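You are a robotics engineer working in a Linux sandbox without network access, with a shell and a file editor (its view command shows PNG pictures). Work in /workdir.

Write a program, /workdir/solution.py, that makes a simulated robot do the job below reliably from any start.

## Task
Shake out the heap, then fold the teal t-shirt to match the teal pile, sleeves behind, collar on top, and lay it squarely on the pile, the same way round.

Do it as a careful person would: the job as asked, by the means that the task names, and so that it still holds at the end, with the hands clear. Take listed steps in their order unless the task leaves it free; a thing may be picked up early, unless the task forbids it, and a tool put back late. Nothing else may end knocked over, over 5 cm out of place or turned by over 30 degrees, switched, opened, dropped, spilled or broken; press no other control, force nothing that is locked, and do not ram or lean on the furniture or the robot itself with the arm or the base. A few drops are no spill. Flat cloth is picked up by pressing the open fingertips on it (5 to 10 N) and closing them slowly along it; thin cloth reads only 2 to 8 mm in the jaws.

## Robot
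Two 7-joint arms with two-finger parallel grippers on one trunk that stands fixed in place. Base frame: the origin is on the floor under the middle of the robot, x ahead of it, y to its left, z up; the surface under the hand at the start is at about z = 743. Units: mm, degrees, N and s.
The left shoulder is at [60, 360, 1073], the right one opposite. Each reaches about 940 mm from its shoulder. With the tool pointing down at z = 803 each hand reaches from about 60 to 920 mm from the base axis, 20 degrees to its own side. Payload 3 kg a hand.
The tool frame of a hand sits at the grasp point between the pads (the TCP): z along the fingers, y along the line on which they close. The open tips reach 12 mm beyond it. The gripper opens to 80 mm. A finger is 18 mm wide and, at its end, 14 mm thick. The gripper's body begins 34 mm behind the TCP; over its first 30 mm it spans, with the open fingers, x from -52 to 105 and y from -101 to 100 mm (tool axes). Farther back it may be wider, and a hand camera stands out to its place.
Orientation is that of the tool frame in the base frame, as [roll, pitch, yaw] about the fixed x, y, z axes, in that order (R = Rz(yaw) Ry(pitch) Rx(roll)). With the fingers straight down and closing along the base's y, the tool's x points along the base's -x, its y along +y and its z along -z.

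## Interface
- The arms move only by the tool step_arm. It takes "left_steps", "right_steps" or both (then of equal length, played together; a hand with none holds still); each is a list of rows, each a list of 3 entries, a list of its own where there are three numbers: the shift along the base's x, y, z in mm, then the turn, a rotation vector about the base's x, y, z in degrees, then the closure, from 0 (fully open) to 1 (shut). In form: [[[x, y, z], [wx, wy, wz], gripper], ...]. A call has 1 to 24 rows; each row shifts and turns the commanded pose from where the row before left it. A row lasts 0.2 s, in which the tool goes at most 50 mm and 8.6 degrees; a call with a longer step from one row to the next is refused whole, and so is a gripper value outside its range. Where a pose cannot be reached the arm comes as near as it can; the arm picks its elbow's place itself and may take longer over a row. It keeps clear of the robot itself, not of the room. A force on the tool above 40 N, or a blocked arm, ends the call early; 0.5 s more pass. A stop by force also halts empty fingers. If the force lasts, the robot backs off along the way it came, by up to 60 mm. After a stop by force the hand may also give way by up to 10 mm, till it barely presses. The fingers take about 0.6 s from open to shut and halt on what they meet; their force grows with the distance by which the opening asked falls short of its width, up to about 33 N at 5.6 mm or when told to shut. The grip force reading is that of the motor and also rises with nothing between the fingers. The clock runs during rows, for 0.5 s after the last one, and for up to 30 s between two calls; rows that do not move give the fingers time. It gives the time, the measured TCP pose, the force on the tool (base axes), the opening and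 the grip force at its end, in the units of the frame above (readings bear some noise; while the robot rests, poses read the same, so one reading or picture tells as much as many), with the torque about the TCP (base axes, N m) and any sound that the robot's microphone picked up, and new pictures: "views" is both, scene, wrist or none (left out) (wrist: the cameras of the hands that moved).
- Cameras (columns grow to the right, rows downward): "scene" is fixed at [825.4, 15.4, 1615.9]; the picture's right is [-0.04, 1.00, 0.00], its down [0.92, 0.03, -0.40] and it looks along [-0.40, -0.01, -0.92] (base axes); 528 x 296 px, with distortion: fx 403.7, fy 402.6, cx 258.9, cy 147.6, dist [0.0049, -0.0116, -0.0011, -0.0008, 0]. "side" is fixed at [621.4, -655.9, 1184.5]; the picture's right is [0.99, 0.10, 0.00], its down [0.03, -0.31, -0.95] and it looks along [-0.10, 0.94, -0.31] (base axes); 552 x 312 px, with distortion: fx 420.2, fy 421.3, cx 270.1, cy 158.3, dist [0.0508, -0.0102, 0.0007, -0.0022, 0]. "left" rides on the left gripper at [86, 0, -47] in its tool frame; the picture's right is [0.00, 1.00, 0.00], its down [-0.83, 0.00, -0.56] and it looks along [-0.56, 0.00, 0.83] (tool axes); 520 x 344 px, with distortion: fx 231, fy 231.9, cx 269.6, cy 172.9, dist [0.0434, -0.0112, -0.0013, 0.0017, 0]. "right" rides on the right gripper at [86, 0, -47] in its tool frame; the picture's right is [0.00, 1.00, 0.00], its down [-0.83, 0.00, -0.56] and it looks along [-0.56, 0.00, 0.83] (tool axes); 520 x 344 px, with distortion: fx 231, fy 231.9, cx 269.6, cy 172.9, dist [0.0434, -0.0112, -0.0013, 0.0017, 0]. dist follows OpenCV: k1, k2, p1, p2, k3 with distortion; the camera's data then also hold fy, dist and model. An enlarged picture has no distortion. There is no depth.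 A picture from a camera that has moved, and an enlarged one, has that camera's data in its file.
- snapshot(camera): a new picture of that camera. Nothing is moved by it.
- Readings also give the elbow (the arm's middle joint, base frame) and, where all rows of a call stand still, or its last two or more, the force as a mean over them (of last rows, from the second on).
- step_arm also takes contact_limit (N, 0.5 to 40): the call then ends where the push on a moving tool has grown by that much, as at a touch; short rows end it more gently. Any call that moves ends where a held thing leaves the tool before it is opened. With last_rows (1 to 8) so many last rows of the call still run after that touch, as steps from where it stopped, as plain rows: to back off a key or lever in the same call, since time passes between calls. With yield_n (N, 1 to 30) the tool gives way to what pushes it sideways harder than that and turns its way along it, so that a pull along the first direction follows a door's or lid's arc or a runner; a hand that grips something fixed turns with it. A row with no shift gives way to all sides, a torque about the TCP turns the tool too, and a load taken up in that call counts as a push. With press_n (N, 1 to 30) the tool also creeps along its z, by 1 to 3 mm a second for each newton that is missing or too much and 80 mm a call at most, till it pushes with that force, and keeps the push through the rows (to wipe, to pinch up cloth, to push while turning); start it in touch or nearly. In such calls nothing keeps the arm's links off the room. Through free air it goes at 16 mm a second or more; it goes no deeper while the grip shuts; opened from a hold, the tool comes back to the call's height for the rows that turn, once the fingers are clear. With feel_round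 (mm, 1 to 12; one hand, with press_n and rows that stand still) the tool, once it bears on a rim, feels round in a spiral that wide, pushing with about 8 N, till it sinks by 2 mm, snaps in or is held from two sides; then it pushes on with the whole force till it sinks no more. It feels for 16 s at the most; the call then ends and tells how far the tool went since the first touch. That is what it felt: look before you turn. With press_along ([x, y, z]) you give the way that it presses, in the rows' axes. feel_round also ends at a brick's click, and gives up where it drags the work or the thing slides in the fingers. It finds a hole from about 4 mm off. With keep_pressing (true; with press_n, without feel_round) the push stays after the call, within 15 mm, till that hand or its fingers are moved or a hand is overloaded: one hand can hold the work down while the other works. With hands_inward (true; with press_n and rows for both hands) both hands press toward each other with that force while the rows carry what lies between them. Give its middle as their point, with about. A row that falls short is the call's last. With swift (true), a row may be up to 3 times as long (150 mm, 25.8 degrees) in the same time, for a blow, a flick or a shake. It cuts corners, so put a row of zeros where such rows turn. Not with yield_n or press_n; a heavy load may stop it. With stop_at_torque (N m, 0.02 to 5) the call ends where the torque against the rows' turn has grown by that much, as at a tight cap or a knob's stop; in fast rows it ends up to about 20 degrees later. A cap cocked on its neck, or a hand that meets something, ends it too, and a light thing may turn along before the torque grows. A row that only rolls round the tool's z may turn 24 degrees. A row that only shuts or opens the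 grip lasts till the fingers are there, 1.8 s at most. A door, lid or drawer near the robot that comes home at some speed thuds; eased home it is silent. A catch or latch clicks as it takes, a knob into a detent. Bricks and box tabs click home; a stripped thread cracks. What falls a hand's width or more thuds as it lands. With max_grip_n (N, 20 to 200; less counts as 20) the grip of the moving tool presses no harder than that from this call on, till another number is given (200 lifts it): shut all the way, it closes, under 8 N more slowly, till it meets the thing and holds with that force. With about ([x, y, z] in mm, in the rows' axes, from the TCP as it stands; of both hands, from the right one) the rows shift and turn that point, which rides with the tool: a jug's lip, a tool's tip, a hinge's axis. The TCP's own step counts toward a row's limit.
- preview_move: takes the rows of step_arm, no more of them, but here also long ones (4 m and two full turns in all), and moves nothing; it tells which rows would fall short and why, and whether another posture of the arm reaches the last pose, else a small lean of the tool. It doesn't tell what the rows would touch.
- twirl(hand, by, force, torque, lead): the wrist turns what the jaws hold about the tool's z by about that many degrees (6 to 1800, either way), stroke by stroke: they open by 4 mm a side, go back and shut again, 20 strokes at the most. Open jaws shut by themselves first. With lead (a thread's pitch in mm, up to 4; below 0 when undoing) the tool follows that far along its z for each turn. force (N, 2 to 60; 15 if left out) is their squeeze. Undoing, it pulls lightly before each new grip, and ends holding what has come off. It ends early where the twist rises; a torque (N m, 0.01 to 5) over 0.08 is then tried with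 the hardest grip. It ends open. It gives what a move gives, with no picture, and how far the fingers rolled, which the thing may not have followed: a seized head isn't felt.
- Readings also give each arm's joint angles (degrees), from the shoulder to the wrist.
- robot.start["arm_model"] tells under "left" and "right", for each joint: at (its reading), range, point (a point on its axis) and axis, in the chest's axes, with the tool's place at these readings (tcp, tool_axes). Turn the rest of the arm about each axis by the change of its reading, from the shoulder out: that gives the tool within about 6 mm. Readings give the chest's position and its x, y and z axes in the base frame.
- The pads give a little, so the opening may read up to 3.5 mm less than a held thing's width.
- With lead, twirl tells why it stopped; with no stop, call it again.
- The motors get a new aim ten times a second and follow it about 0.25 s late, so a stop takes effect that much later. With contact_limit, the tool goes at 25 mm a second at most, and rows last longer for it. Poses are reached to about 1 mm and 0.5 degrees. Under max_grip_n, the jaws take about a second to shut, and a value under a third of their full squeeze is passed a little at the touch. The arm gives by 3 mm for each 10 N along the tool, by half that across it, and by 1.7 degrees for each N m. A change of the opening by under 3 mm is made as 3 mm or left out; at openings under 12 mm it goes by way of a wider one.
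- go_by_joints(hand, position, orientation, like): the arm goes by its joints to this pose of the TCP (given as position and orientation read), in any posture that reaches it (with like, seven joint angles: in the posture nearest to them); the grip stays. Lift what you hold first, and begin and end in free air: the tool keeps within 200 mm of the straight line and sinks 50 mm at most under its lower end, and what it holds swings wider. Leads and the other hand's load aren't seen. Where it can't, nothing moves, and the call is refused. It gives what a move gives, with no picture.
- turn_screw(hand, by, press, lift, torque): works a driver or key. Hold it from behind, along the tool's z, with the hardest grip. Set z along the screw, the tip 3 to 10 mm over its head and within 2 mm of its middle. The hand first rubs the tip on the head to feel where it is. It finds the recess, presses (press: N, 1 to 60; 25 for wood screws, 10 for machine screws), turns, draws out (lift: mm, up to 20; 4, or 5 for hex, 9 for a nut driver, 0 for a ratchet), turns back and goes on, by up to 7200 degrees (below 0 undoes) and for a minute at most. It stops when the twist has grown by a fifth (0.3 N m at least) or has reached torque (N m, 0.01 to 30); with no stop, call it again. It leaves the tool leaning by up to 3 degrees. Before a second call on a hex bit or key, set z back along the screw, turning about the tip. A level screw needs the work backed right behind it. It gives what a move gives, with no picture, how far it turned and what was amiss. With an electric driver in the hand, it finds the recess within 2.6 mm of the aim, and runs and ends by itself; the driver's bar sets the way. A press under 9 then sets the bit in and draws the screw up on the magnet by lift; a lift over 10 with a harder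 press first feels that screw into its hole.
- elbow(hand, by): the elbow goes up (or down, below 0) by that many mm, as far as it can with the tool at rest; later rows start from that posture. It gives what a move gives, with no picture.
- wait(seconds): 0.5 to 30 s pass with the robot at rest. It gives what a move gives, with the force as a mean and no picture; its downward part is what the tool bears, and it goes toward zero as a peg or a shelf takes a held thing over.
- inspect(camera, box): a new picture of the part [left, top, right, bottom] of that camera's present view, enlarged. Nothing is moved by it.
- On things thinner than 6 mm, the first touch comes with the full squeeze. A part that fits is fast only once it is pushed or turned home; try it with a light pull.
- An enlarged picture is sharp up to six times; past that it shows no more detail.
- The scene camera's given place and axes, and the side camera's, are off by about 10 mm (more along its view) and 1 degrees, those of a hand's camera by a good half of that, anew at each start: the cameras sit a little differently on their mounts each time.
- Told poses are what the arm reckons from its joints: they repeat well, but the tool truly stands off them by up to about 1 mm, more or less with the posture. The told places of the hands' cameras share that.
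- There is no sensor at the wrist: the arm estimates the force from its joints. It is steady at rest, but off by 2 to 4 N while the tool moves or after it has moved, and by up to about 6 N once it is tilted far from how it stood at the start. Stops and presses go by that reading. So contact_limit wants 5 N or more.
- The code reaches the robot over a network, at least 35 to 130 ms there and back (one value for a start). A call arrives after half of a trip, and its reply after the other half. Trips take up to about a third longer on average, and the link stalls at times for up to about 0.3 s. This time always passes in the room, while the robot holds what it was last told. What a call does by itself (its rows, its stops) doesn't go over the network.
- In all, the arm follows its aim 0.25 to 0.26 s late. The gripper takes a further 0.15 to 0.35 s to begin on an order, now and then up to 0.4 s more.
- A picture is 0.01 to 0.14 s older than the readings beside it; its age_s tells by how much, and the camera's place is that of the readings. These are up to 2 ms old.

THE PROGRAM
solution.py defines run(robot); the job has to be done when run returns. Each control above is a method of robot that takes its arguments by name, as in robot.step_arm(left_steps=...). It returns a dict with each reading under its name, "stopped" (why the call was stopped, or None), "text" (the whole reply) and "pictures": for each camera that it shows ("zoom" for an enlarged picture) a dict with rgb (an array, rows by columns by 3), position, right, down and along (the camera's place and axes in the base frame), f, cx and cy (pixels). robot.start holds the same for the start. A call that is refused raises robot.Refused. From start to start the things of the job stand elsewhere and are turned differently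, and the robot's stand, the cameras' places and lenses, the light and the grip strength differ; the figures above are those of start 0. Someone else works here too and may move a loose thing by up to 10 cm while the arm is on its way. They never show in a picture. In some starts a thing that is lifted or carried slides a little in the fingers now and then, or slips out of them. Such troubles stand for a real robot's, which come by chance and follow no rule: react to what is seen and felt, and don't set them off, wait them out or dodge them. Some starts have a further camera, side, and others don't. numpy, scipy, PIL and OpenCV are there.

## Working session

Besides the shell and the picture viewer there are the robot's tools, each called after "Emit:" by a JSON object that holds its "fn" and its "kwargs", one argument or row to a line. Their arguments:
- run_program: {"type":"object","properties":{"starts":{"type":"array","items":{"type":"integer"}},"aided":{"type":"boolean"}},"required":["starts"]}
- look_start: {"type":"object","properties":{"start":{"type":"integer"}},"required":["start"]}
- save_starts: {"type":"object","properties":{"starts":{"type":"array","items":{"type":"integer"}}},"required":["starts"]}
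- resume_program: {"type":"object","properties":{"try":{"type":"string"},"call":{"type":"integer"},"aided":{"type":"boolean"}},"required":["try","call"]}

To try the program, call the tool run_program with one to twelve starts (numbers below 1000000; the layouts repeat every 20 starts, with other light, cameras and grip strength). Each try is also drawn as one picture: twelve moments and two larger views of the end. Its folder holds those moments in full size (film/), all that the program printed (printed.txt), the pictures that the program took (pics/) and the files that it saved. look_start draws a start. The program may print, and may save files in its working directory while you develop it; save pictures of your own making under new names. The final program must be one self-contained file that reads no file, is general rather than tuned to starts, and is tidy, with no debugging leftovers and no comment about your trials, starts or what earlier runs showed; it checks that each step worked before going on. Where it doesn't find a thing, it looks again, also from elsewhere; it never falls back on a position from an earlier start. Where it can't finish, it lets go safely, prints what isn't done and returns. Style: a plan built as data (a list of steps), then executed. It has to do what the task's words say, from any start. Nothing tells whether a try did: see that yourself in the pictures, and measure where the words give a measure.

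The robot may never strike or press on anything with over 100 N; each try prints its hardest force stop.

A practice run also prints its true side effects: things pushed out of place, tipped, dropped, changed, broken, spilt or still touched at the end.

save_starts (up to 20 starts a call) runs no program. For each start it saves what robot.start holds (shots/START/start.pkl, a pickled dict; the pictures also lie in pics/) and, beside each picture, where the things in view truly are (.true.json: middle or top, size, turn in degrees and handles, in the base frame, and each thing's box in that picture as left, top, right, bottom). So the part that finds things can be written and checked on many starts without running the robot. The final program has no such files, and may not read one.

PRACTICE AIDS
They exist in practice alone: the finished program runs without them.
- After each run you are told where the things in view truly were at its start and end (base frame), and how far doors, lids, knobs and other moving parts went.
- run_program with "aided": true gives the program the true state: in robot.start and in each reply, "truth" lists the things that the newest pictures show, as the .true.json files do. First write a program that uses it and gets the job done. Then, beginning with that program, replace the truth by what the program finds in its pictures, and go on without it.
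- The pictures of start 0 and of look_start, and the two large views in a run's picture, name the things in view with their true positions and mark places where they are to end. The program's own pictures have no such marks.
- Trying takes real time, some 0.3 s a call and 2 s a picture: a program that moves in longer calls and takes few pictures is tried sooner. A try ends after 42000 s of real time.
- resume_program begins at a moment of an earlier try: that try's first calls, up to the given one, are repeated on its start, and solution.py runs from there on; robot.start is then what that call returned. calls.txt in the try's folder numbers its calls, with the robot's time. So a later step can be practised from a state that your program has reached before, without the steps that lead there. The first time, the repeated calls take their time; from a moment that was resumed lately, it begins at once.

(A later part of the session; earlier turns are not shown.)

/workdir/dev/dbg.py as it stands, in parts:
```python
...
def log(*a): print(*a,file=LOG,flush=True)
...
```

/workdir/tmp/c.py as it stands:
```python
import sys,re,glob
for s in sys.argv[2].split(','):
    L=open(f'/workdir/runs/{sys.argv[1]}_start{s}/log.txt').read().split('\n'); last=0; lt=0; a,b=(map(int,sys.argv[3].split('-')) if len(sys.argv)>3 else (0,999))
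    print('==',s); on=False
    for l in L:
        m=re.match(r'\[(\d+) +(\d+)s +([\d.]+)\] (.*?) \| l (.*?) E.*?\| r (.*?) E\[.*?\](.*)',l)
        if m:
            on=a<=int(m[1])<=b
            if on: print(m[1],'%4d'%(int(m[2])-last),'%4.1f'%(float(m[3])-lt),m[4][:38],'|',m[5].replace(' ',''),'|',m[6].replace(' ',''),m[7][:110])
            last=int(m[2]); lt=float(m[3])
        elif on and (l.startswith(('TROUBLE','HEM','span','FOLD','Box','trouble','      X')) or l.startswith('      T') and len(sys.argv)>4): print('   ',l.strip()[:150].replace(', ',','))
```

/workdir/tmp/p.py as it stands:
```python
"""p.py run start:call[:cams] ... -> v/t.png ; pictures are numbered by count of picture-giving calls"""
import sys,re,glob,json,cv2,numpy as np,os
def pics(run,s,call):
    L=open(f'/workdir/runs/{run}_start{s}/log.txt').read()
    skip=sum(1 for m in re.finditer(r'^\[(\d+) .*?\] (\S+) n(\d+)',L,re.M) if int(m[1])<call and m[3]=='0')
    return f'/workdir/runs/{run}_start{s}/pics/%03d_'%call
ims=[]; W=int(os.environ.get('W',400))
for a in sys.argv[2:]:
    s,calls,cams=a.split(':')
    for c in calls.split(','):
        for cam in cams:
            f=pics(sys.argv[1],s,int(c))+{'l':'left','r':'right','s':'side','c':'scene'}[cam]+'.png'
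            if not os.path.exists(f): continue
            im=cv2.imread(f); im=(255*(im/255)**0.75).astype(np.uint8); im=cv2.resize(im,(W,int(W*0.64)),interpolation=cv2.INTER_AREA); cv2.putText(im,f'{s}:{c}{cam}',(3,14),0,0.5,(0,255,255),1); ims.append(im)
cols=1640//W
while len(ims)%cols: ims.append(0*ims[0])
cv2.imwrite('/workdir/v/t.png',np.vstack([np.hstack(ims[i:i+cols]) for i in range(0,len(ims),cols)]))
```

Emit:
{"fn": "run_program", "kwargs": {
  "starts": [0,1,2,3,4,5,6,7,9,12,15,16],
  "aided": true
}}

```text
start 0: the program ran to its end; ended at 199 s after 130 calls; force stops 0; side effects: none; picture: runs/020_start0/film.png
truly, at the start (base frame, mm): teal t-shirt middle [673.0, 22.0, 775.0], its own corners (two of the hem, then the upper outer ends) [[594.0, 17.0, 744.0], [666.0, 27.0, 744.0], [722.0, -76.0, 744.0], [618.0, 99.0, 744.0]], the middle of its top edge [757.0, 1.0, 748.0], 20% lying open; folded teal t-shirt middle [617.0, 334.0, 771.0], turned -65.0 degrees; folded teal t-shirt middle [624.0, 340.0, 750.0], turned -68.0 degrees
truly, at the end (base frame, mm): teal t-shirt middle [673.0, 22.0, 775.0], its own corners (two of the hem, then the upper outer ends) [[594.0, 17.0, 744.0], [666.0, 27.0, 744.0], [722.0, -76.0, 744.0], [618.0, 99.0, 744.0]], the middle of its top edge [757.0, 1.0, 748.0], 20% lying open; folded teal t-shirt middle [617.0, 334.0, 771.0], turned -65.0 degrees; folded teal t-shirt middle [624.0, 340.0, 750.0], turned -68.0 degrees

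start 1: the program ran to its end; ended at 168 s after 116 calls; force stops 0; side effects: none; picture: runs/020_start1/film.png
truly, at the start (base frame, mm): teal t-shirt middle [673.0, -27.0, 775.0], its own corners (two of the hem, then the upper outer ends) [[594.0, -32.0, 744.0], [666.0, -23.0, 744.0], [722.0, -126.0, 744.0], [618.0, 49.0, 744.0]], the middle of its top edge [757.0, -49.0, 748.0], 20% lying open; folded teal t-shirt middle [609.0, 280.0, 771.0], turned -95.0 degrees; folded teal t-shirt middle [619.0, 278.0, 750.0], turned -98.0 degrees; wicker basket middle [945.0, 343.0, 785.0], turned -90.0 degrees; gift tray middle [592.0, -577.0, 755.0], turned -90.0 degrees
truly, at the end (base frame, mm): teal t-shirt middle [673.0, -27.0, 775.0], its own corners (two of the hem, then the upper outer ends) [[594.0, -32.0, 744.0], [666.0, -23.0, 744.0], [722.0, -126.0, 744.0], [618.0, 49.0, 744.0]], the middle of its top edge [757.0, -49.0, 748.0], 20% lying open; folded teal t-shirt middle [609.0, 280.0, 771.0], turned -95.0 degrees; folded teal t-shirt middle [619.0, 278.0, 750.0], turned -98.0 degrees; wicker basket middle [945.0, 343.0, 785.0], turned -90.0 degrees

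start 2: the program ran to its end; ended at 140 s after 105 calls; force stops 0; side effects: none; picture: runs/020_start2/film.png
truly, at the start (base frame, mm): teal t-shirt middle [671.0, -50.0, 778.0], its own corners (two of the hem, then the upper outer ends) [[663.0, -93.0, 744.0], [643.0, -43.0, 745.0], [660.0, 66.0, 744.0], [728.0, -89.0, 744.0]], the middle of its top edge [671.0, -20.0, 800.0], 18% lying open; folded teal t-shirt middle [647.0, 292.0, 771.0], turned -66.0 degrees; folded teal t-shirt middle [654.0, 298.0, 750.0], turned -68.0 degrees
truly, at the end (base frame, mm): teal t-shirt middle [671.0, -50.0, 778.0], its own corners (two of the hem, then the upper outer ends) [[663.0, -93.0, 744.0], [643.0, -43.0, 745.0], [660.0, 66.0, 744.0], [728.0, -89.0, 744.0]], the middle of its top edge [671.0, -20.0, 800.0], 18% lying open; folded teal t-shirt middle [647.0, 292.0, 771.0], turned -66.0 degrees; folded teal t-shirt middle [654.0, 298.0, 750.0], turned -68.0 degrees; wicker basket middle [947.0, 336.0, 785.0], turned -88.0 degrees

start 3: the program ran to its end; ended at 167 s after 126 calls; force stops 0; side effects: none; picture: runs/020_start3/film.png
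truly, at the start (base frame, mm): teal t-shirt middle [673.0, -28.0, 775.0], its own corners (two of the hem, then the upper outer ends) [[594.0, -33.0, 744.0], [666.0, -23.0, 744.0], [722.0, -126.0, 744.0], [618.0, 49.0, 744.0]], the middle of its top edge [757.0, -49.0, 748.0], 20% lying open; folded teal t-shirt middle [591.0, 284.0, 771.0], turned -99.0 degrees; folded teal t-shirt middle [601.0, 281.0, 750.0], turned -101.0 degrees
truly, at the end (base frame, mm): teal t-shirt middle [673.0, -28.0, 775.0], its own corners (two of the hem, then the upper outer ends) [[594.0, -33.0, 744.0], [666.0, -23.0, 744.0], [722.0, -126.0, 744.0], [618.0, 49.0, 744.0]], the middle of its top edge [757.0, -49.0, 748.0], 20% lying open; folded teal t-shirt middle [591.0, 284.0, 771.0], turned -99.0 degrees; folded teal t-shirt middle [601.0, 281.0, 750.0], turned -101.0 degrees; wicker basket middle [935.0, 336.0, 785.0], turned -87.0 degrees

start 4: the program ran to its end; ended at 156 s after 102 calls; force stops 0; side effects: none; picture: runs/020_start4/film.png
truly, at the start (base frame, mm): teal t-shirt middle [667.0, -46.0, 775.0], its own corners (two of the hem, then the upper outer ends) [[746.0, -41.0, 744.0], [674.0, -51.0, 744.0], [618.0, 52.0, 744.0], [722.0, -123.0, 744.0]], the middle of its top edge [583.0, -24.0, 748.0], 20% lying open; folded teal t-shirt middle [643.0, 288.0, 771.0], turned -90.0 degrees; folded teal t-shirt middle [653.0, 291.0, 750.0], turned -93.0 degrees; gift tray middle [592.0, -577.0, 755.0], turned -90.0 degrees
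truly, at the end (base frame, mm): teal t-shirt middle [667.0, -46.0, 775.0], its own corners (two of the hem, then the upper outer ends) [[746.0, -41.0, 744.0], [674.0, -51.0, 744.0], [618.0, 52.0, 744.0], [722.0, -123.0, 744.0]], the middle of its top edge [583.0, -24.0, 748.0], 20% lying open; folded teal t-shirt middle [643.0, 288.0, 771.0], turned -90.0 degrees; folded teal t-shirt middle [653.0, 291.0, 750.0], turned -93.0 degrees

start 5: the program ran to its end; ended at 149 s after 108 calls; force stops 0; side effects: none; picture: runs/020_start5/film.png
truly, at the start (base frame, mm): teal t-shirt middle [669.0, -23.0, 778.0], its own corners (two of the hem, then the upper outer ends) [[677.0, 20.0, 744.0], [697.0, -30.0, 745.0], [680.0, -139.0, 744.0], [612.0, 16.0, 744.0]], the middle of its top edge [669.0, -53.0, 800.0], 18% lying open; folded teal t-shirt middle [659.0, 283.0, 771.0], turned -93.0 degrees; folded teal t-shirt middle [669.0, 283.0, 750.0], turned -96.0 degrees
truly, at the end (base frame, mm): teal t-shirt middle [669.0, -23.0, 778.0], its own corners (two of the hem, then the upper outer ends) [[677.0, 20.0, 744.0], [697.0, -30.0, 745.0], [680.0, -139.0, 744.0], [612.0, 16.0, 744.0]], the middle of its top edge [669.0, -53.0, 800.0], 18% lying open; folded teal t-shirt middle [659.0, 283.0, 771.0], turned -93.0 degrees; folded teal t-shirt middle [669.0, 283.0, 750.0], turned -96.0 degrees; wicker basket middle [945.0, 343.0, 785.0], turned -90.0 degrees

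start 6: the program ran to its end; ended at 184 s after 111 calls; force stops 0; side effects: none; picture: runs/020_start6/film.png
truly, at the start (base frame, mm): teal t-shirt middle [673.0, -28.0, 775.0], its own corners (two of the hem, then the upper outer ends) [[594.0, -33.0, 744.0], [666.0, -23.0, 744.0], [722.0, -126.0, 744.0], [618.0, 49.0, 744.0]], the middle of its top edge [757.0, -49.0, 748.0], 20% lying open; folded teal t-shirt middle [620.0, 288.0, 771.0], turned -103.0 degrees; folded teal t-shirt middle [629.0, 286.0, 750.0], turned -105.0 degrees
truly, at the end (base frame, mm): teal t-shirt middle [673.0, -28.0, 775.0], its own corners (two of the hem, then the upper outer ends) [[594.0, -33.0, 744.0], [666.0, -23.0, 744.0], [722.0, -126.0, 744.0], [618.0, 49.0, 744.0]], the middle of its top edge [757.0, -49.0, 748.0], 20% lying open; folded teal t-shirt middle [620.0, 288.0, 771.0], turned -103.0 degrees; folded teal t-shirt middle [629.0, 286.0, 750.0], turned -105.0 degrees

start 7: the program ran to its end; ended at 172 s after 118 calls; force stops 0; side effects: none; picture: runs/020_start7/film.png
truly, at the start (base frame, mm): teal t-shirt middle [669.0, -24.0, 778.0], its own corners (two of the hem, then the upper outer ends) [[677.0, 20.0, 744.0], [697.0, -30.0, 745.0], [680.0, -139.0, 744.0], [612.0, 15.0, 744.0]], the middle of its top edge [669.0, -53.0, 800.0], 18% lying open; folded teal t-shirt middle [635.0, 302.0, 771.0], turned -76.0 degrees; folded teal t-shirt middle [645.0, 315.0, 750.0], turned -79.0 degrees; gift tray middle [592.0, -578.0, 755.0], turned -90.0 degrees
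truly, at the end (base frame, mm): teal t-shirt middle [669.0, -24.0, 778.0], its own corners (two of the hem, then the upper outer ends) [[677.0, 20.0, 744.0], [697.0, -30.0, 745.0], [680.0, -139.0, 744.0], [612.0, 15.0, 744.0]], the middle of its top edge [669.0, -53.0, 800.0], 18% lying open; folded teal t-shirt middle [635.0, 302.0, 771.0], turned -76.0 degrees; folded teal t-shirt middle [645.0, 315.0, 750.0], turned -79.0 degrees; wicker basket middle [947.0, 333.0, 785.0], turned -91.0 degrees

start 9: the program ran to its end; ended at 132 s after 103 calls; force stops 0; side effects: none; picture: runs/020_start9/film.png
truly, at the start (base frame, mm): teal t-shirt middle [667.0, 4.0, 775.0], its own corners (two of the hem, then the upper outer ends) [[746.0, 9.0, 744.0], [674.0, -1.0, 744.0], [618.0, 102.0, 744.0], [722.0, -73.0, 744.0]], the middle of its top edge [583.0, 26.0, 748.0], 20% lying open; folded teal t-shirt middle [655.0, 375.0, 771.0], turned -96.0 degrees; folded teal t-shirt middle [665.0, 372.0, 750.0], turned -99.0 degrees; gift tray middle [592.0, -527.0, 755.0], turned -90.0 degrees
truly, at the end (base frame, mm): teal t-shirt middle [667.0, 4.0, 775.0], its own corners (two of the hem, then the upper outer ends) [[746.0, 9.0, 744.0], [674.0, -1.0, 744.0], [618.0, 102.0, 744.0], [722.0, -73.0, 744.0]], the middle of its top edge [583.0, 26.0, 748.0], 20% lying open; folded teal t-shirt middle [655.0, 375.0, 771.0], turned -96.0 degrees; folded teal t-shirt middle [665.0, 372.0, 750.0], turned -99.0 degrees; wicker basket middle [945.0, 393.0, 785.0], turned -90.0 degrees

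start 12: the program ran to its end; ended at 155 s after 109 calls; force stops 0; side effects: none; picture: runs/020_start12/film.png
truly, at the start (base frame, mm): teal t-shirt middle [669.0, -24.0, 778.0], its own corners (two of the hem, then the upper outer ends) [[677.0, 20.0, 744.0], [697.0, -30.0, 745.0], [680.0, -139.0, 744.0], [612.0, 15.0, 744.0]], the middle of its top edge [669.0, -53.0, 800.0], 18% lying open; folded teal t-shirt middle [597.0, 290.0, 771.0], turned -116.0 degrees; folded teal t-shirt middle [606.0, 294.0, 750.0], turned -119.0 degrees
truly, at the end (base frame, mm): teal t-shirt middle [669.0, -24.0, 778.0], its own corners (two of the hem, then the upper outer ends) [[677.0, 20.0, 744.0], [697.0, -30.0, 745.0], [680.0, -139.0, 744.0], [612.0, 15.0, 744.0]], the middle of its top edge [669.0, -53.0, 800.0], 18% lying open; folded teal t-shirt middle [597.0, 290.0, 771.0], turned -116.0 degrees; folded teal t-shirt middle [606.0, 294.0, 750.0], turned -119.0 degrees

start 15: the program ran to its end; ended at 171 s after 117 calls; force stops 0; side effects: none; picture: runs/020_start15/film.png
truly, at the start (base frame, mm): teal t-shirt middle [669.0, -23.0, 778.0], its own corners (two of the hem, then the upper outer ends) [[677.0, 20.0, 744.0], [697.0, -30.0, 745.0], [680.0, -139.0, 744.0], [612.0, 16.0, 744.0]], the middle of its top edge [669.0, -53.0, 800.0], 18% lying open; folded teal t-shirt middle [645.0, 332.0, 771.0], turned -75.0 degrees; folded teal t-shirt middle [655.0, 345.0, 750.0], turned -78.0 degrees
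truly, at the end (base frame, mm): teal t-shirt middle [669.0, -23.0, 778.0], its own corners (two of the hem, then the upper outer ends) [[677.0, 20.0, 744.0], [697.0, -30.0, 745.0], [680.0, -139.0, 744.0], [612.0, 16.0, 744.0]], the middle of its top edge [669.0, -53.0, 800.0], 18% lying open; folded teal t-shirt middle [645.0, 332.0, 771.0], turned -75.0 degrees; folded teal t-shirt middle [655.0, 345.0, 750.0], turned -78.0 degrees

start 16: the program ran to its end; ended at 186 s after 134 calls; force stops 0; side effects: none; picture: runs/020_start16/film.png
truly, at the start (base frame, mm): teal t-shirt middle [673.0, -27.0, 775.0], its own corners (two of the hem, then the upper outer ends) [[594.0, -32.0, 744.0], [666.0, -23.0, 744.0], [722.0, -126.0, 744.0], [618.0, 49.0, 744.0]], the middle of its top edge [757.0, -49.0, 748.0], 20% lying open; folded teal t-shirt middle [597.0, 308.0, 771.0], turned -103.0 degrees; folded teal t-shirt middle [606.0, 306.0, 750.0], turned -105.0 degrees
truly, at the end (base frame, mm): teal t-shirt middle [673.0, -27.0, 775.0], its own corners (two of the hem, then the upper outer ends) [[594.0, -32.0, 744.0], [666.0, -23.0, 744.0], [722.0, -126.0, 744.0], [618.0, 49.0, 744.0]], the middle of its top edge [757.0, -49.0, 748.0], 20% lying open; folded teal t-shirt middle [597.0, 308.0, 771.0], turned -103.0 degrees; folded teal t-shirt middle [606.0, 306.0, 750.0], turned -105.0 degrees
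```

```bash
cd /workdir; cat > tmp/x.py <<'E'
import sys,re,glob
for d in sorted(glob.glob(f'/workdir/runs/{sys.argv[1]}_start*'),key=lambda d:int(d.split('start')[1])):
    L=open(d+'/log.txt').read().split('\n'); print('==',d.split('/')[-1],[l.split()[1] for l in L if l.startswith('trouble')],[l for l in L if 'TROUBLE' in l or 'Error' in l])
    tag=''; X=''
    for l in L:
        m=re.match(r'\[(\d+) .*?\] (\S+) ',l)
        if m: tag=m[1]+' '+m[2]; pos=re.findall(r'[lr] (\[.*?\]) F',l); X=''
        if l.startswith('      X'): X=l
        m=re.match(r' +rows (\d+) extra ([\d.]+) (.*)',l)
        if m and (X or float(m[2])>2.6) and 'views_from' not in tag:
            print('  ',tag,'n'+m[1],'+'+m[2],re.sub(r"[ '\[\]]|\.0|left|right",'',m[3]),''.join(pos).replace(' ',''),' '.join(re.findall(r'(left|right) hand',X)),set(re.findall(r'row \d+: (.*?);',X)) or '',max(map(float,re.findall(r'short by ([\d.]+)',X)),default=''))
E
python3 tmp/x.py 020 | sed 's/the arm would meet the other arm/MEET/g' | cut -c1-210; python3 tmp/c.py 020 1 13-21 | cut -c1-150
```

```text
== 020_start0 ['0.0', '0.5', '0.0', '0.0', '0.0', '10.0', '10.0'] ['TROUBLE stopped in row 6 (left hand): the arm was blocked (upper arm on something outside); the commanded pose is now the measured one', 'TROU
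   26 spread/pinch n5 +3.3 {:(1,-90,0,0),:(0,-90,0,0)} [623,36,960.2][623,-257,960.0]   
   33 lay_flat/spread n3 +1.6 {:(75,0,48,0),:(63,0,0,-40)} [402,40,1210.8][711,52,1207.3] left {'MEET'} 12.0
   34 lay_flat/spread n1 +2.7 {:(68,0,48,0),:(3,0,0,-40)} [401,46,1207.2][706,107,1184.3] left {'MEET'} 66.0
   93 fold/pinch n4 +3.4 {:(1,0,8,16),:(1,0,-16,8)} [574,-259,959.2][414,-259,959.5]   
== 020_start1 ['0.0', '0.0', '0.0', '0.0', '38.2', '10.0'] ['TROUBLE stopped in row 8 (left hand): the arm was blocked (forearm on something outside); the commanded pose is now the measured one']
   29 pinch/nip n3 +2.8 {:(0,-65,0,0),:(1,115,0,-0)} [564,15,886.3][686,-249,886.7]   
   58 lay_flat/spread n3 +2.2 {:(77,0,48,0),:(66,0,0,-40)} [403,38,1211.7][712,49,1207.6] left {'MEET'} 12.0
   59 lay_flat/spread n1 +2.7 {:(58,0,48,0),:(2,0,0,-40)} [400,56,1204.8][706,108,1184.1] left {'MEET'} 56.0
   110 move_bundle/pinch n9 +3.2 {:(1,-174,24,3),:(0,6,-4,-0)} [594,-117,960.3][464,-131,960.2]   
   113 pinch/nip n3 +3.0 {:(1,-174,24,3),:(1,6,-4,-0)} [593,-116,893.0][464,-130,894.0]   
== 020_start2 ['0.0', '0.0', '0.0', '0.0', '1.7', 'inf'] ['TROUBLE the hands cannot get there']
   93 pinch/nip n3 +2.7 {:(0,-6,-24,3),:(1,-6,24,-3)} [418,-257,889.6][576,-273,890.0]   
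== 020_start3 ['0.5', '0.0', '0.0', '0.0', '37.7', '5.0'] []
   51 spread/pinch n4 +2.9 {:(1,-10,-16,3),:(1,-10,8,-9)} [492,-100,959.8][781,-153,960.2]   
   58 lay_flat/spread n3 +1.3 {:(76,0,48,0),:(66,0,0,-40)} [403,39,1211.3][712,48,1207.2] left {'MEET'} 12.0
   59 lay_flat/spread n1 +2.3 {:(66,0,48,0),:(3,0,0,-40)} [402,49,1207.4][704,113,1184.2] left {'MEET'} 67.0
== 020_start4 ['1.1', '1.1', '0.0', '0.0', '0.0', '10.0'] ['TROUBLE the hands did not get to the cloth', 'TROUBLE stopped in row 6 (left hand): the arm was blocked (forearm on something outside); the commanded 
   34 lay_flat/spread n3 +1.4 {:(77,0,48,0),:(65,180,0,-40)} [403,38,1211.1][712,50,1207.1] left {'MEET'} 12.0
   35 lay_flat/spread n1 +1.9 {:(57,0,48,0),:(3,180,0,-40)} [400,56,1203.2][706,108,1184.9] left {'MEET'} 56.0
   68 fold/pinch n5 +2.8 {:(0,-84,19,-40),:(0,-84,-8,0)} [255,24,960.0][352,-272,959.6]   
   70 pinch/nip n5 +0.0 {:(66,-84,3,-24),:(65,-84,0,0)} [256,24,952.5][353,-272,952.3] left right {'MEET'} 8.0
   84 fold/pinch n4 +2.7 {:(1,6,8,15),:(1,6,-16,6)} [573,-253,959.1][414,-270,959.4]   
   87 pinch/nip n3 +2.7 {:(1,6,-8,-1),:(1,6,-16,-2)} [573,-253,889.1][414,-270,889.6]   
   94 move_bundle/pinch n9 +2.8 {:(2,-174,20,2),:(2,6,-16,-1)} [538,-53,959.9][410,-69,959.7]   
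== 020_start5 ['0.0', '0.0', '0.0', '15.5', '30.7', '40.6'] ['TROUBLE the hands cannot get there']
   51 spread/pinch n3 +4.5 {:(0,-40,0,0),:(1,-40,0,0)} [518,-30,960.0][741,-216,959.8]   
   58 lay_flat/spread n3 +1.5 {:(77,0,48,0),:(66,0,0,-40)} [403,37,1211.1][712,48,1206.9] left {'MEET'} 12.0
   59 lay_flat/spread n1 +2.0 {:(68,0,48,0),:(1,0,0,-40)} [403,46,1207.0][706,111,1183.8] left {'MEET'} 68.0
== 020_start6 ['0.0', '0.0', '0.0', '0.0', '0.0', '10.0'] ['TROUBLE stopped in row 4 (left hand): the arm was blocked (upper arm on something outside); the commanded pose is now the measured one', 'TROUBLE stop
   36 lay_flat/spread n3 +1.4 {:(87,-90,48,0),:(65,90,0,-40)} [403,29,1214.8][711,49,1207.2] left {'MEET'} 23.0
   71 fold/pinch n5 +2.7 {:(1,-90,16,-40),:(1,-90,0,0)} [288,48,959.4][356,-255,960.2]   
   83 fold/pinch n5 +5.0 {:(1,-90,0,0),:(1,-90,0,0)} [702,47,959.6][636,-255,959.8]   
   95 fold/pinch n4 +3.8 {:(1,0,8,16),:(1,0,-16,8)} [573,-260,959.4][414,-258,959.9]   
   96 pinch/nip n5 +2.7 {:(1,0,-8,0),:(1,0,-16,0)} [574,-259,890.7][414,-258,890.1]   
   98 pinch/nip n3 +3.7 {:(1,0,-8,0),:(0,0,-16,0)} [575,-258,890.3][414,-259,889.4]   
   105 move_bundle/pinch n10 +3.3 {:(1,-180,24,8),:(1,0,-16,0)} [559,-59,960.4][429,-59,960.6]   
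   108 pinch/nip n3 +3.7 {:(0,-180,24,-0),:(1,0,-16,-0)} [559,-59,893.5][429,-59,893.3]   
== 020_start7 ['0.5', '0.0', '0.0', '0.0', '38.2', '10.0'] ['TROUBLE stopped in row 8 (left hand): the arm was blocked (forearm on something outside); the commanded pose is now the measured one']
   52 spread/pinch n5 +3.4 {:(0,-90,0,0),:(1,-90,0,0)} [623,37,960.0][624,-257,960.6]   
   59 lay_flat/spread n3 +2.2 {:(78,0,48,0),:(65,0,0,-40)} [403,37,1211.0][712,50,1206.3] left {'MEET'} 12.0
   60 lay_flat/spread n1 +2.7 {:(57,0,48,0),:(2,0,0,-40)} [400,56,1203.9][706,108,1184.9] left {'MEET'} 57.0
   111 move_bundle/pinch n9 +2.7 {:(2,-174,24,2),:(1,6,-4,-0)} [592,-117,960.2][463,-132,960.3]   
   116 lay_on_pile/move_bundle n7 +2.8 {:(0,-174,8,8),:(2,6,-8,-8)} [579,11,1086.6][449,-3,1085.6]   
== 020_start9 ['0.0', '0.0', '0.0', '0.0', '37.6', '51.9'] ['TROUBLE the hands cannot get there']
== 020_start12 ['0.0', '0.0', '0.0', '0.0', '1.6', '25.0'] ['TROUBLE the hands did not get to the cloth', 'TROUBLE stopped in row 4 (left hand): the arm was blocked (forearm on something outside); the commanded
   26 spread/pinch n3 +3.8 {:(1,-40,0,0),:(2,-40,0,0)} [519,-30,959.8][741,-217,959.0]   
   33 lay_flat/spread n3 +2.1 {:(77,0,48,0),:(65,0,0,-40)} [402,37,1210.5][712,49,1205.7] left {'MEET'} 12.0
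   34 lay_flat/spread n1 +3.0 {:(66,0,48,0),:(0,0,0,-40)} [402,48,1207.1][705,110,1185.4] left {'MEET'} 68.0
   93 fold/pinch n6 +3.3 {:(1,0,-4,8),:(1,0,-16,0)} [574,-266,959.5][414,-267,959.8]   
   94 pinch/nip n3 +1.3 {:(44,0,-12,0),:(38,0,-16,0)} [575,-267,933.6][415,-267,927.7] left right {'MEET'} 23.0
   95 pinch/nip n2 +0.4 {:(41,0,-12,0),:(20,0,-16,0)} [574,-268,930.5][413,-266,909.9] left {'MEET'} 21.0
   96 pinch/nip n1 +1.6 {:(15,0,-12,0),:(1,0,-16,0)} [574,-267,904.9][414,-267,889.7] left {'MEET'} 15.0
   107 lay_on_pile/move_bundle n7 +2.9 {:(2,-180,16,8),:(1,0,0,-16)} [558,57,1087.0][429,58,1086.7]   
== 020_start15 ['0.0', '0.0', '0.0', '0.0', '37.7', '14.5'] ['TROUBLE stopped in row 6 (left hand): the arm was blocked (forearm on something outside); the commanded pose is now the measured one']
   26 spread/pinch n6 +2.8 {:(1,-65,0,0),:(1,115,0,0)} [563,14,959.9][687,-249,960.5]   
   58 lay_flat/spread n3 +1.3 {:(76,0,48,0),:(65,0,0,-40)} [403,39,1210.2][712,49,1206.8] left {'MEET'} 12.0
   59 lay_flat/spread n1 +2.3 {:(66,0,48,0),:(3,0,0,-40)} [402,48,1207.3][703,112,1184.3] left {'MEET'} 67.0
   115 lay_on_pile/move_bundle n6 +2.7 {:(1,-180,8,8),:(1,0,0,-16)} [614,5,1086.8][484,7,1086.5]   
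== 020_start16 ['0.0', '0.0', '0.0', '0.0', '0.0', '5.0'] []
   35 lay_flat/spread n3 +1.6 {:(86,-90,48,0),:(62,90,0,-40)} [405,29,1213.2][712,52,1205.1] left {'MEET'} 23.0
   57 lay_flat/spread n5 +3.0 {:(1,-90,-16,16),:(0,90,0,0)} [705,-71,1199.0][435,-70,1200.3]   
   71 fold/pinch n5 +3.5 {:(1,-84,19,-40),:(1,-84,-8,0)} [256,23,960.4][352,-272,960.0]   
   74 pinch/nip n4 +0.4 {:(58,-84,3,-24),:(46,-84,0,0)} [255,23,945.0][352,-272,933.0] left {'MEET'} 11.0
== 1
13   17  3.6 dry n5 c1.1  | [649,283,1040.0]F[0.2,0.8,-0.1]o80.0 | [700,-329,959.7]F[0.2,-0.8,-0.4]o36.0  
14    4  1.6 dry/nip n5 c0.0  | [649,283,1040.0]F[1.3,0.4,0.9]o80.0 | [700,-330,761.1]F[0.2,0.2,1.3]o36.0  
15    5  1.0 dry/nip n2 c0.0 press_n | [649,282,1039.9]F[1.3,0.3,0.8]o80.0 | [700,-330,757.9]F[-0.4,0.1,0.8]o36.0  
16    7  3.4 dry/nip n3 c0.0 max_grip_n | [649,283,1040.0]F[1.3,0.2,0.9]o80.0 | [700,-330,758.0]F[-0.4,0.1,0.9]o0.0  
17    3  1.6 dry/wait n0 c0.0 seconds | [649,283,1040.0]F[1.3,0.3,0.9]o80.0 | [700,-330,758.0]F[-0.4,0.1,0.8]o0.0  
18    6  1.4 dry/let_go n2 c0.0  | [649,282,1039.7]F[2.6,0.0,-0.4]o80.0 | [700,-330,792.2]F[0.1,-1.2,0.0]o31.9  
19    5  1.0 dry/let_go n2 c0.0 swift | [649,282,1039.7]F[4.2,-0.2,0.4]o80.0 | [700,-330,920.2]F[0.0,0.6,-0.6]o31.9  
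20    6  1.4 <lambda>/views_from n3 c0.0 swift | [570,60,1171.2]F[0.0,3.1,0.2]o80.0 | [570,-240,1170.5]F[0.1,0.3,0.0]o80.0  
```

```bash
cd /workdir; for s in 0 1 4 6 7 12 15; do echo == $s; grep -B4 -A2 "was blocked.*\]\|\] .*was blocked" runs/020_start$s/log.txt | grep -v "^      T\|TROUBLE" | sed 's/F\[[^]]*\]//g; s/, /,/g; s/\.0//g' | cut -c1-190 | tail -7; done; python3 tmp/p.py 020 1:118,119:c 6:113,114:c; ls runs/020_start1/film
```

```text
== 0
      J [[-41,82,94,106,-61,84,64],[16,8,35,132,-14,30,61]]
--
[128   642s  196.6] pinch/nip n3 c0 max_grip_n | l [493,360,933]  o0 E[138,452,1377] | r [561,218,933.2]  o0 E[285,-184,1231] 
      J [[-93,18,97,141,-38,57,-32],[32,47,22,73,-5,57,-66]]
      rows 3 extra 2.4 {'left': (1,-64,[7,-14]),'right': (1,116,[5,-11])}
[130   648s  199] lay_on_pile/move_bundle n7 c0.1 swift | l [499,363,947]  o0 E[147,451,1374] | r [566,222,946.9]  o0 E[282,-173,1223] stopped in row 3 (left hand): the arm was blocked (fore
      J [[-87,18,91,135,-27,64,-42],[34,49,20,67,-8,64,-64]]
== 1
[114   556s  165.2] lay_on_pile/move_bundle n7 c0.2 swift | l [579,12,1086.2]  o0 E[270,380,1322] | r [451,-2,1085.2]  o0 E[61,-314,1396] 
      J [[-27,34,72,96,-21,74,-126],[8,-11,33,130,9,48,30]]
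      rows 7 extra 2.3 {'left': (1,-174,[8,8]),'right': (2,6,[-8,-8])}
[116   563s  167.6] lay_on_pile/move_bundle n8 c0.3 swift | l [706,268,1083.5]  o0 E[252,420,1331] | r [652,149,1079.3]  o0 E[289,-225,1263] stopped in row 8 (left hand): the arm was blocked
      J [[-37,28,56,92,-24,73,-91],[22,41,30,64,-20,67,-18]]
== 4
      J [[-36,32,62,121,-17,56,42],[6,18,49,132,-33,28,74]]
--
[100   533s  154.3] lay_on_pile/move_bundle n7 c0.2 swift | l [522,74,1087.7]  o0 E[249,418,1333] | r [395,59,1087.2]  o0 E[91,-319,1395] 
      J [[-42,32,80,103,-10,85,-131],[44,-6,6,124,7,55,40]]
      rows 7 extra 2 {'left': (2,-174,[24,8]),'right': (1,6,[0,-8])}
[102   539s  156.2] lay_on_pile/move_bundle n10 c0.2 swift | l [611,176,1084.6]  o0 E[239,426,1338] | r [506,104,1085.1]  o0 E[172,-255,1361] stopped in row 5 (left hand): the arm was blocke
      J [[-44,28,70,99,-13,81,-117],[40,13,5,100,5,61,8]]
== 6
      J [[-29,72,93,97,-61,91,68],[16,-5,32,140,-6,29,54]]
--
[109   624s  181.6] lay_on_pile/move_bundle n7 c0.2 swift | l [559,70,1086.3]  o0 E[251,408,1333] | r [429,71,1086.6]  o0 E[96,-302,1392] 
      J [[-38,31,76,101,-14,80,-138],[5,-4,41,123,18,50,36]]
      rows 7 extra 2.4 {'left': (1,-180,[16,8]),'right': (0,0,[0,-16])}
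[111   632s  183.7] lay_on_pile/move_bundle n8 c0.2 swift | l [621,146,1086.1]  o0 E[246,429,1332] | r [498,101,1086.8]  o0 E[188,-296,1367] stopped in row 4 (left hand): the arm was blocked
      J [[-44,31,74,100,-19,76,-124],[2,14,45,106,0,54,24]]
== 7
[116   587s  168.7] lay_on_pile/move_bundle n7 c0.2 swift | l [579,11,1086.6]  o0 E[268,376,1324] | r [449,-3,1085.6]  o0 E[72,-329,1398] 
      J [[-26,33,71,96,-20,74,-127],[26,-10,16,130,4,48,33]]
      rows 7 extra 2.8 {'left': (0,-174,[8,8]),'right': (2,6,[-8,-8])}
[118   596s  171.5] lay_on_pile/move_bundle n10 c0.2 swift | l [667,257,1084.2]  o0 E[219,419,1352] | r [612,141,1082.2]  o0 E[264,-218,1285] stopped in row 8 (left hand): the arm was blocke
      J [[-46,22,64,102,-21,69,-92],[29,35,18,69,-5,72,-21]]
== 12
      J [[-29,73,91,90,-62,96,62],[-4,-6,12,129,3,65,7]]
--
[107   590s  152.1] lay_on_pile/move_bundle n7 c0.2 swift | l [558,57,1087]  o0 E[256,402,1331] | r [429,58,1086.7]  o0 E[96,-315,1394] 
      J [[-36,32,75,100,-14,80,-137],[33,-5,12,125,16,49,37]]
      rows 7 extra 2.9 {'left': (2,-180,[16,8]),'right': (1,0,[0,-16])}
[109   599s  155.1] lay_on_pile/move_bundle n8 c0.2 swift | l [600,108,1086.7]  o0 E[254,428,1326] | r [475,81,1086.2]  o0 E[133,-292,1384] stopped in row 4 (left hand): the arm was blocked 
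      J [[-43,34,79,101,-24,77,-125],[33,3,12,116,12,48,24]]
== 15
[115   560s  168.1] lay_on_pile/move_bundle n6 c0.2 swift | l [614,5,1086.8]  o0 E[283,352,1312] | r [484,7,1086.5]  o0 E[108,-316,1393] 
      J [[-17,34,61,87,-19,76,-136],[20,-3,18,123,17,52,28]]
      rows 6 extra 2.7 {'left': (1,-180,[8,8]),'right': (1,0,[0,-16])}
[117   567s  170.6] lay_on_pile/move_bundle n6 c0.3 swift | l [651,147,1086.5]  o0 E[245,429,1333] | r [544,82,1084.7]  o0 E[200,-272,1355] stopped in row 6 (left hand): the arm was blocked 
      J [[-44,31,74,101,-24,68,-112],[22,16,22,98,0,62,8]]
00_0s.png
01_19s.png
02_35s.png
03_65s.png
04_86s.png
05_107s.png
06_116s.png
07_126s.png
08_134s.png
09_149s.png
10_158s.png
11_168s.pngTraceback (most recent call last):
  File "/workdir/tmp/p.py", line 17, in <module>
    cv2.imwrite('/workdir/v/t.png',np.vstack([np.hstack(ims[i:i+cols]) for i in range(0,len(ims),cols)]))
                                   ~~~~~~~~~^^^^^^^^^^^^^^^^^^^^^^^^^^^^^^^^^^^^^^^^^^^^^^^^^^^^^^^^^^^^
    return _nx.concatenate(arrs, 0, dtype=dtype, casting=casting)
           ~~~~~~~~~~~~~~~^^^^^^^^^^^^^^^^^^^^^^^^^^^^^^^^^^^^^^^
ValueError: need at least one array to concatenate
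```

```bash
cd /workdir; cat > tmp/j.py <<'E'
import sys,re
L=open(f'/workdir/runs/{sys.argv[1]}_start{sys.argv[2]}/log.txt').read().split('\n'); a,b=map(int,sys.argv[3].split('-')); out=[]
for l in L:
    m=re.match(r'\[(\d+) .*? ([\d.]+)\] (\S+) (n\d+).*?\| l (\[.*?\]) .*?E(\[.*?\]) \| r (\[.*?\]) .*?E(\[.*?\])(.*)',l)
    if m: on=a<=int(m[1])<=b; on and out.append(f"{m[1]} {m[2]} {m[3].split('/')[-1][:9]} {m[4]} {m[5]}E{m[6]} {m[7]} {m[9][:60]}")
    elif out and on:
        if l.startswith('      J'): out[-1]+=' '+l[8:]
        m=re.match(r' +rows (\d+) extra ([\d.]+) (.*)',l)
        if m: out[-1]+=' '+re.sub(r"['\[\]:{}]|\.0|left|right",'',m[3])
        if l.startswith('      X'): out[-1]+=' X'
print('\n'.join(re.sub(r'\.\d\]',']',o).replace(', ',',') for o in out))
E
python3 tmp/j.py 020 6 93-111; echo; python3 tmp/j.py 019 6 80-89; echo; python3 tmp/j.py 020 4 66-70
```

```text
95 145.7 pinch n4 [573,-260,959]E[263,134,1193] [414,-258,959]   [[49,54,-4,54,22,67,39],[2,-27,18,168,-10,26,29]]  (1,0,8,16), (1,0,-16,8)
96 149.4 nip n5 [574,-259,890]E[319,164,1107] [414,-258,890]   [[23,79,72,51,-78,81,72],[-2,-12,18,171,-12,5,28]]  (1,0,-8,0), (1,0,-16,0)
97 151.2 nip n2 [574,-259,890]E[318,163,1107] [414,-259,890]   [[23,79,72,50,-78,81,72],[-2,-12,18,171,-12,5,28]]  (0,0,-8,0), (0,0,-16,0)
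98 155.5 nip n3 [575,-258,890]E[319,164,1107] [414,-259,889]   [[23,79,72,51,-78,81,72],[-1,-12,17,171,-12,5,27]]  (1,0,-8,0), (0,0,-16,0)
99 157.9 fold n6 [575,-70,1033]E[363,350,1195] [414,-70,1033]   [[-14,67,90,84,-64,94,71],[21,-21,20,152,6,31,36]]  (1,0,4,0), (1,0,-16,-8)
100 160.5 fold n6 [570,8,1001]E[362,434,1173] [414,27,1001]  stopped in row 4 (left hand): the arm was blocked (upper ar [[-29,72,93,97,-61,91,68],[16,-5,32,140,-6,29,54]]  (144,0,16,16), (130,0,-8,-8)
101 164.1 untwist n0 [569,8,1001]E[214,263,1344] [414,27,1001]   [[32,19,0,102,10,65,27],[16,-5,32,140,-6,29,54]]
102 165.8 views_fro n4 [663,290,1039]E[292,324,1301] [600,-300,1129]   [[12,31,-8,76,6,100,3],[0,13,6,90,1,100,6]]  (1,0,28,0), (1,0,24,0)
105 171.1 pinch n10 [559,-59,960]E[294,272,1283] [429,-59,960]   [[11,37,30,87,4,74,-144],[12,-7,29,148,-15,27,54]]  (1,-180,24,8), (1,0,-16,0)
106 172.4 nip n3 [559,-60,894]E[312,248,1247] [428,-59,893]   [[16,44,26,82,-3,76,-140],[9,4,29,148,-38,19,72]]  (1,-180,24,-0), (1,0,-16,0)
107 173.5 nip n2 [559,-59,894]E[312,248,1247] [428,-59,893]   [[16,44,26,82,-3,76,-140],[9,4,29,148,-38,19,72]]  (0,-180,24,-0), (1,0,-16,0)
108 177.8 nip n3 [559,-59,893]E[313,248,1247] [429,-59,893]   [[16,44,26,82,-3,76,-140],[9,4,29,148,-38,19,72]]  (0,-180,24,-0), (1,0,-16,-0)
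109 181.6 move_bund n7 [559,70,1086]E[251,408,1333] [429,71,1086]   [[-38,31,76,101,-14,80,-138],[5,-4,41,123,18,50,36]]  (1,-180,16,8), (0,0,0,-16)
111 183.7 move_bund n8 [621,146,1086]E[246,429,1332] [498,101,1086]  stopped in row 4 (left hand): the arm was blocked (forearm  [[-44,31,74,100,-19,76,-124],[2,14,45,106,0,54,24]]  (224,-102,0,0), (247,78,-24,-24)

80 148.6 views_fro n3 [664,287,1040]E[293,327,1300] [601,-301,1129]   [[10,32,-6,76,6,100,4],[17,14,-13,89,5,101,3]]
83 152.9 pinch n5 [576,29,959]E[243,273,1329] [422,23,959]   [[24,24,2,102,24,66,17],[40,3,11,136,-48,37,87]]
84 154.6 pinch n5 [576,29,773]E[308,243,1250] [422,24,770]   [[24,42,4,102,26,49,10],[45,31,5,126,-56,34,98]]
85 159.6 pinch n3 [571,25,761]E[311,240,1245] [427,21,759]   [[24,44,5,102,27,48,10],[45,32,4,125,-57,33,98]]
86 163.7 onto_pile n10 [606,3,1025]E[222,250,1335] [574,-137,1026]   [[38,22,-9,95,16,67,101],[21,2,-4,126,37,49,-84]]
87 166.3 onto_pile n5 [516,384,1022]E[181,351,1376] [482,244,1023]   [[19,8,-22,115,1,90,74],[50,25,6,101,16,27,-37]]
88 170.3 onto_pile n10 [722,340,813]E[336,323,1243] [690,199,812]   [[12,44,-14,92,22,55,65],[40,68,1,54,14,40,-47]]
89 172.9 let_go n4 [722,341,937]E[299,329,1294] [690,199,937]   [[13,33,-16,91,18,66,68],[41,56,-1,58,15,48,-46]]

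68 94.4 pinch n5 [255,24,960]E[139,253,1371] [352,-272,959]   [[40,10,22,124,-5,91,-19],[-6,-44,32,174,29,41,82]]  (0,-84,19,-40), (0,-84,-8,0)
69 95.9 untwist n0 [256,24,960]E[139,254,1371] [352,-272,959]   [[40,10,22,124,-5,91,-19],[-6,-44,33,174,30,41,82]]
70 96.9 nip n5 [256,24,952]E[134,258,1374] [353,-272,952]  stopped in row 2 (left hand): the arm was blocked (arm near [[40,8,22,126,-6,87,-19],[-7,-42,33,173,30,40,81]] X  (66,-84,3,-24), (65,-84,0,0)
```

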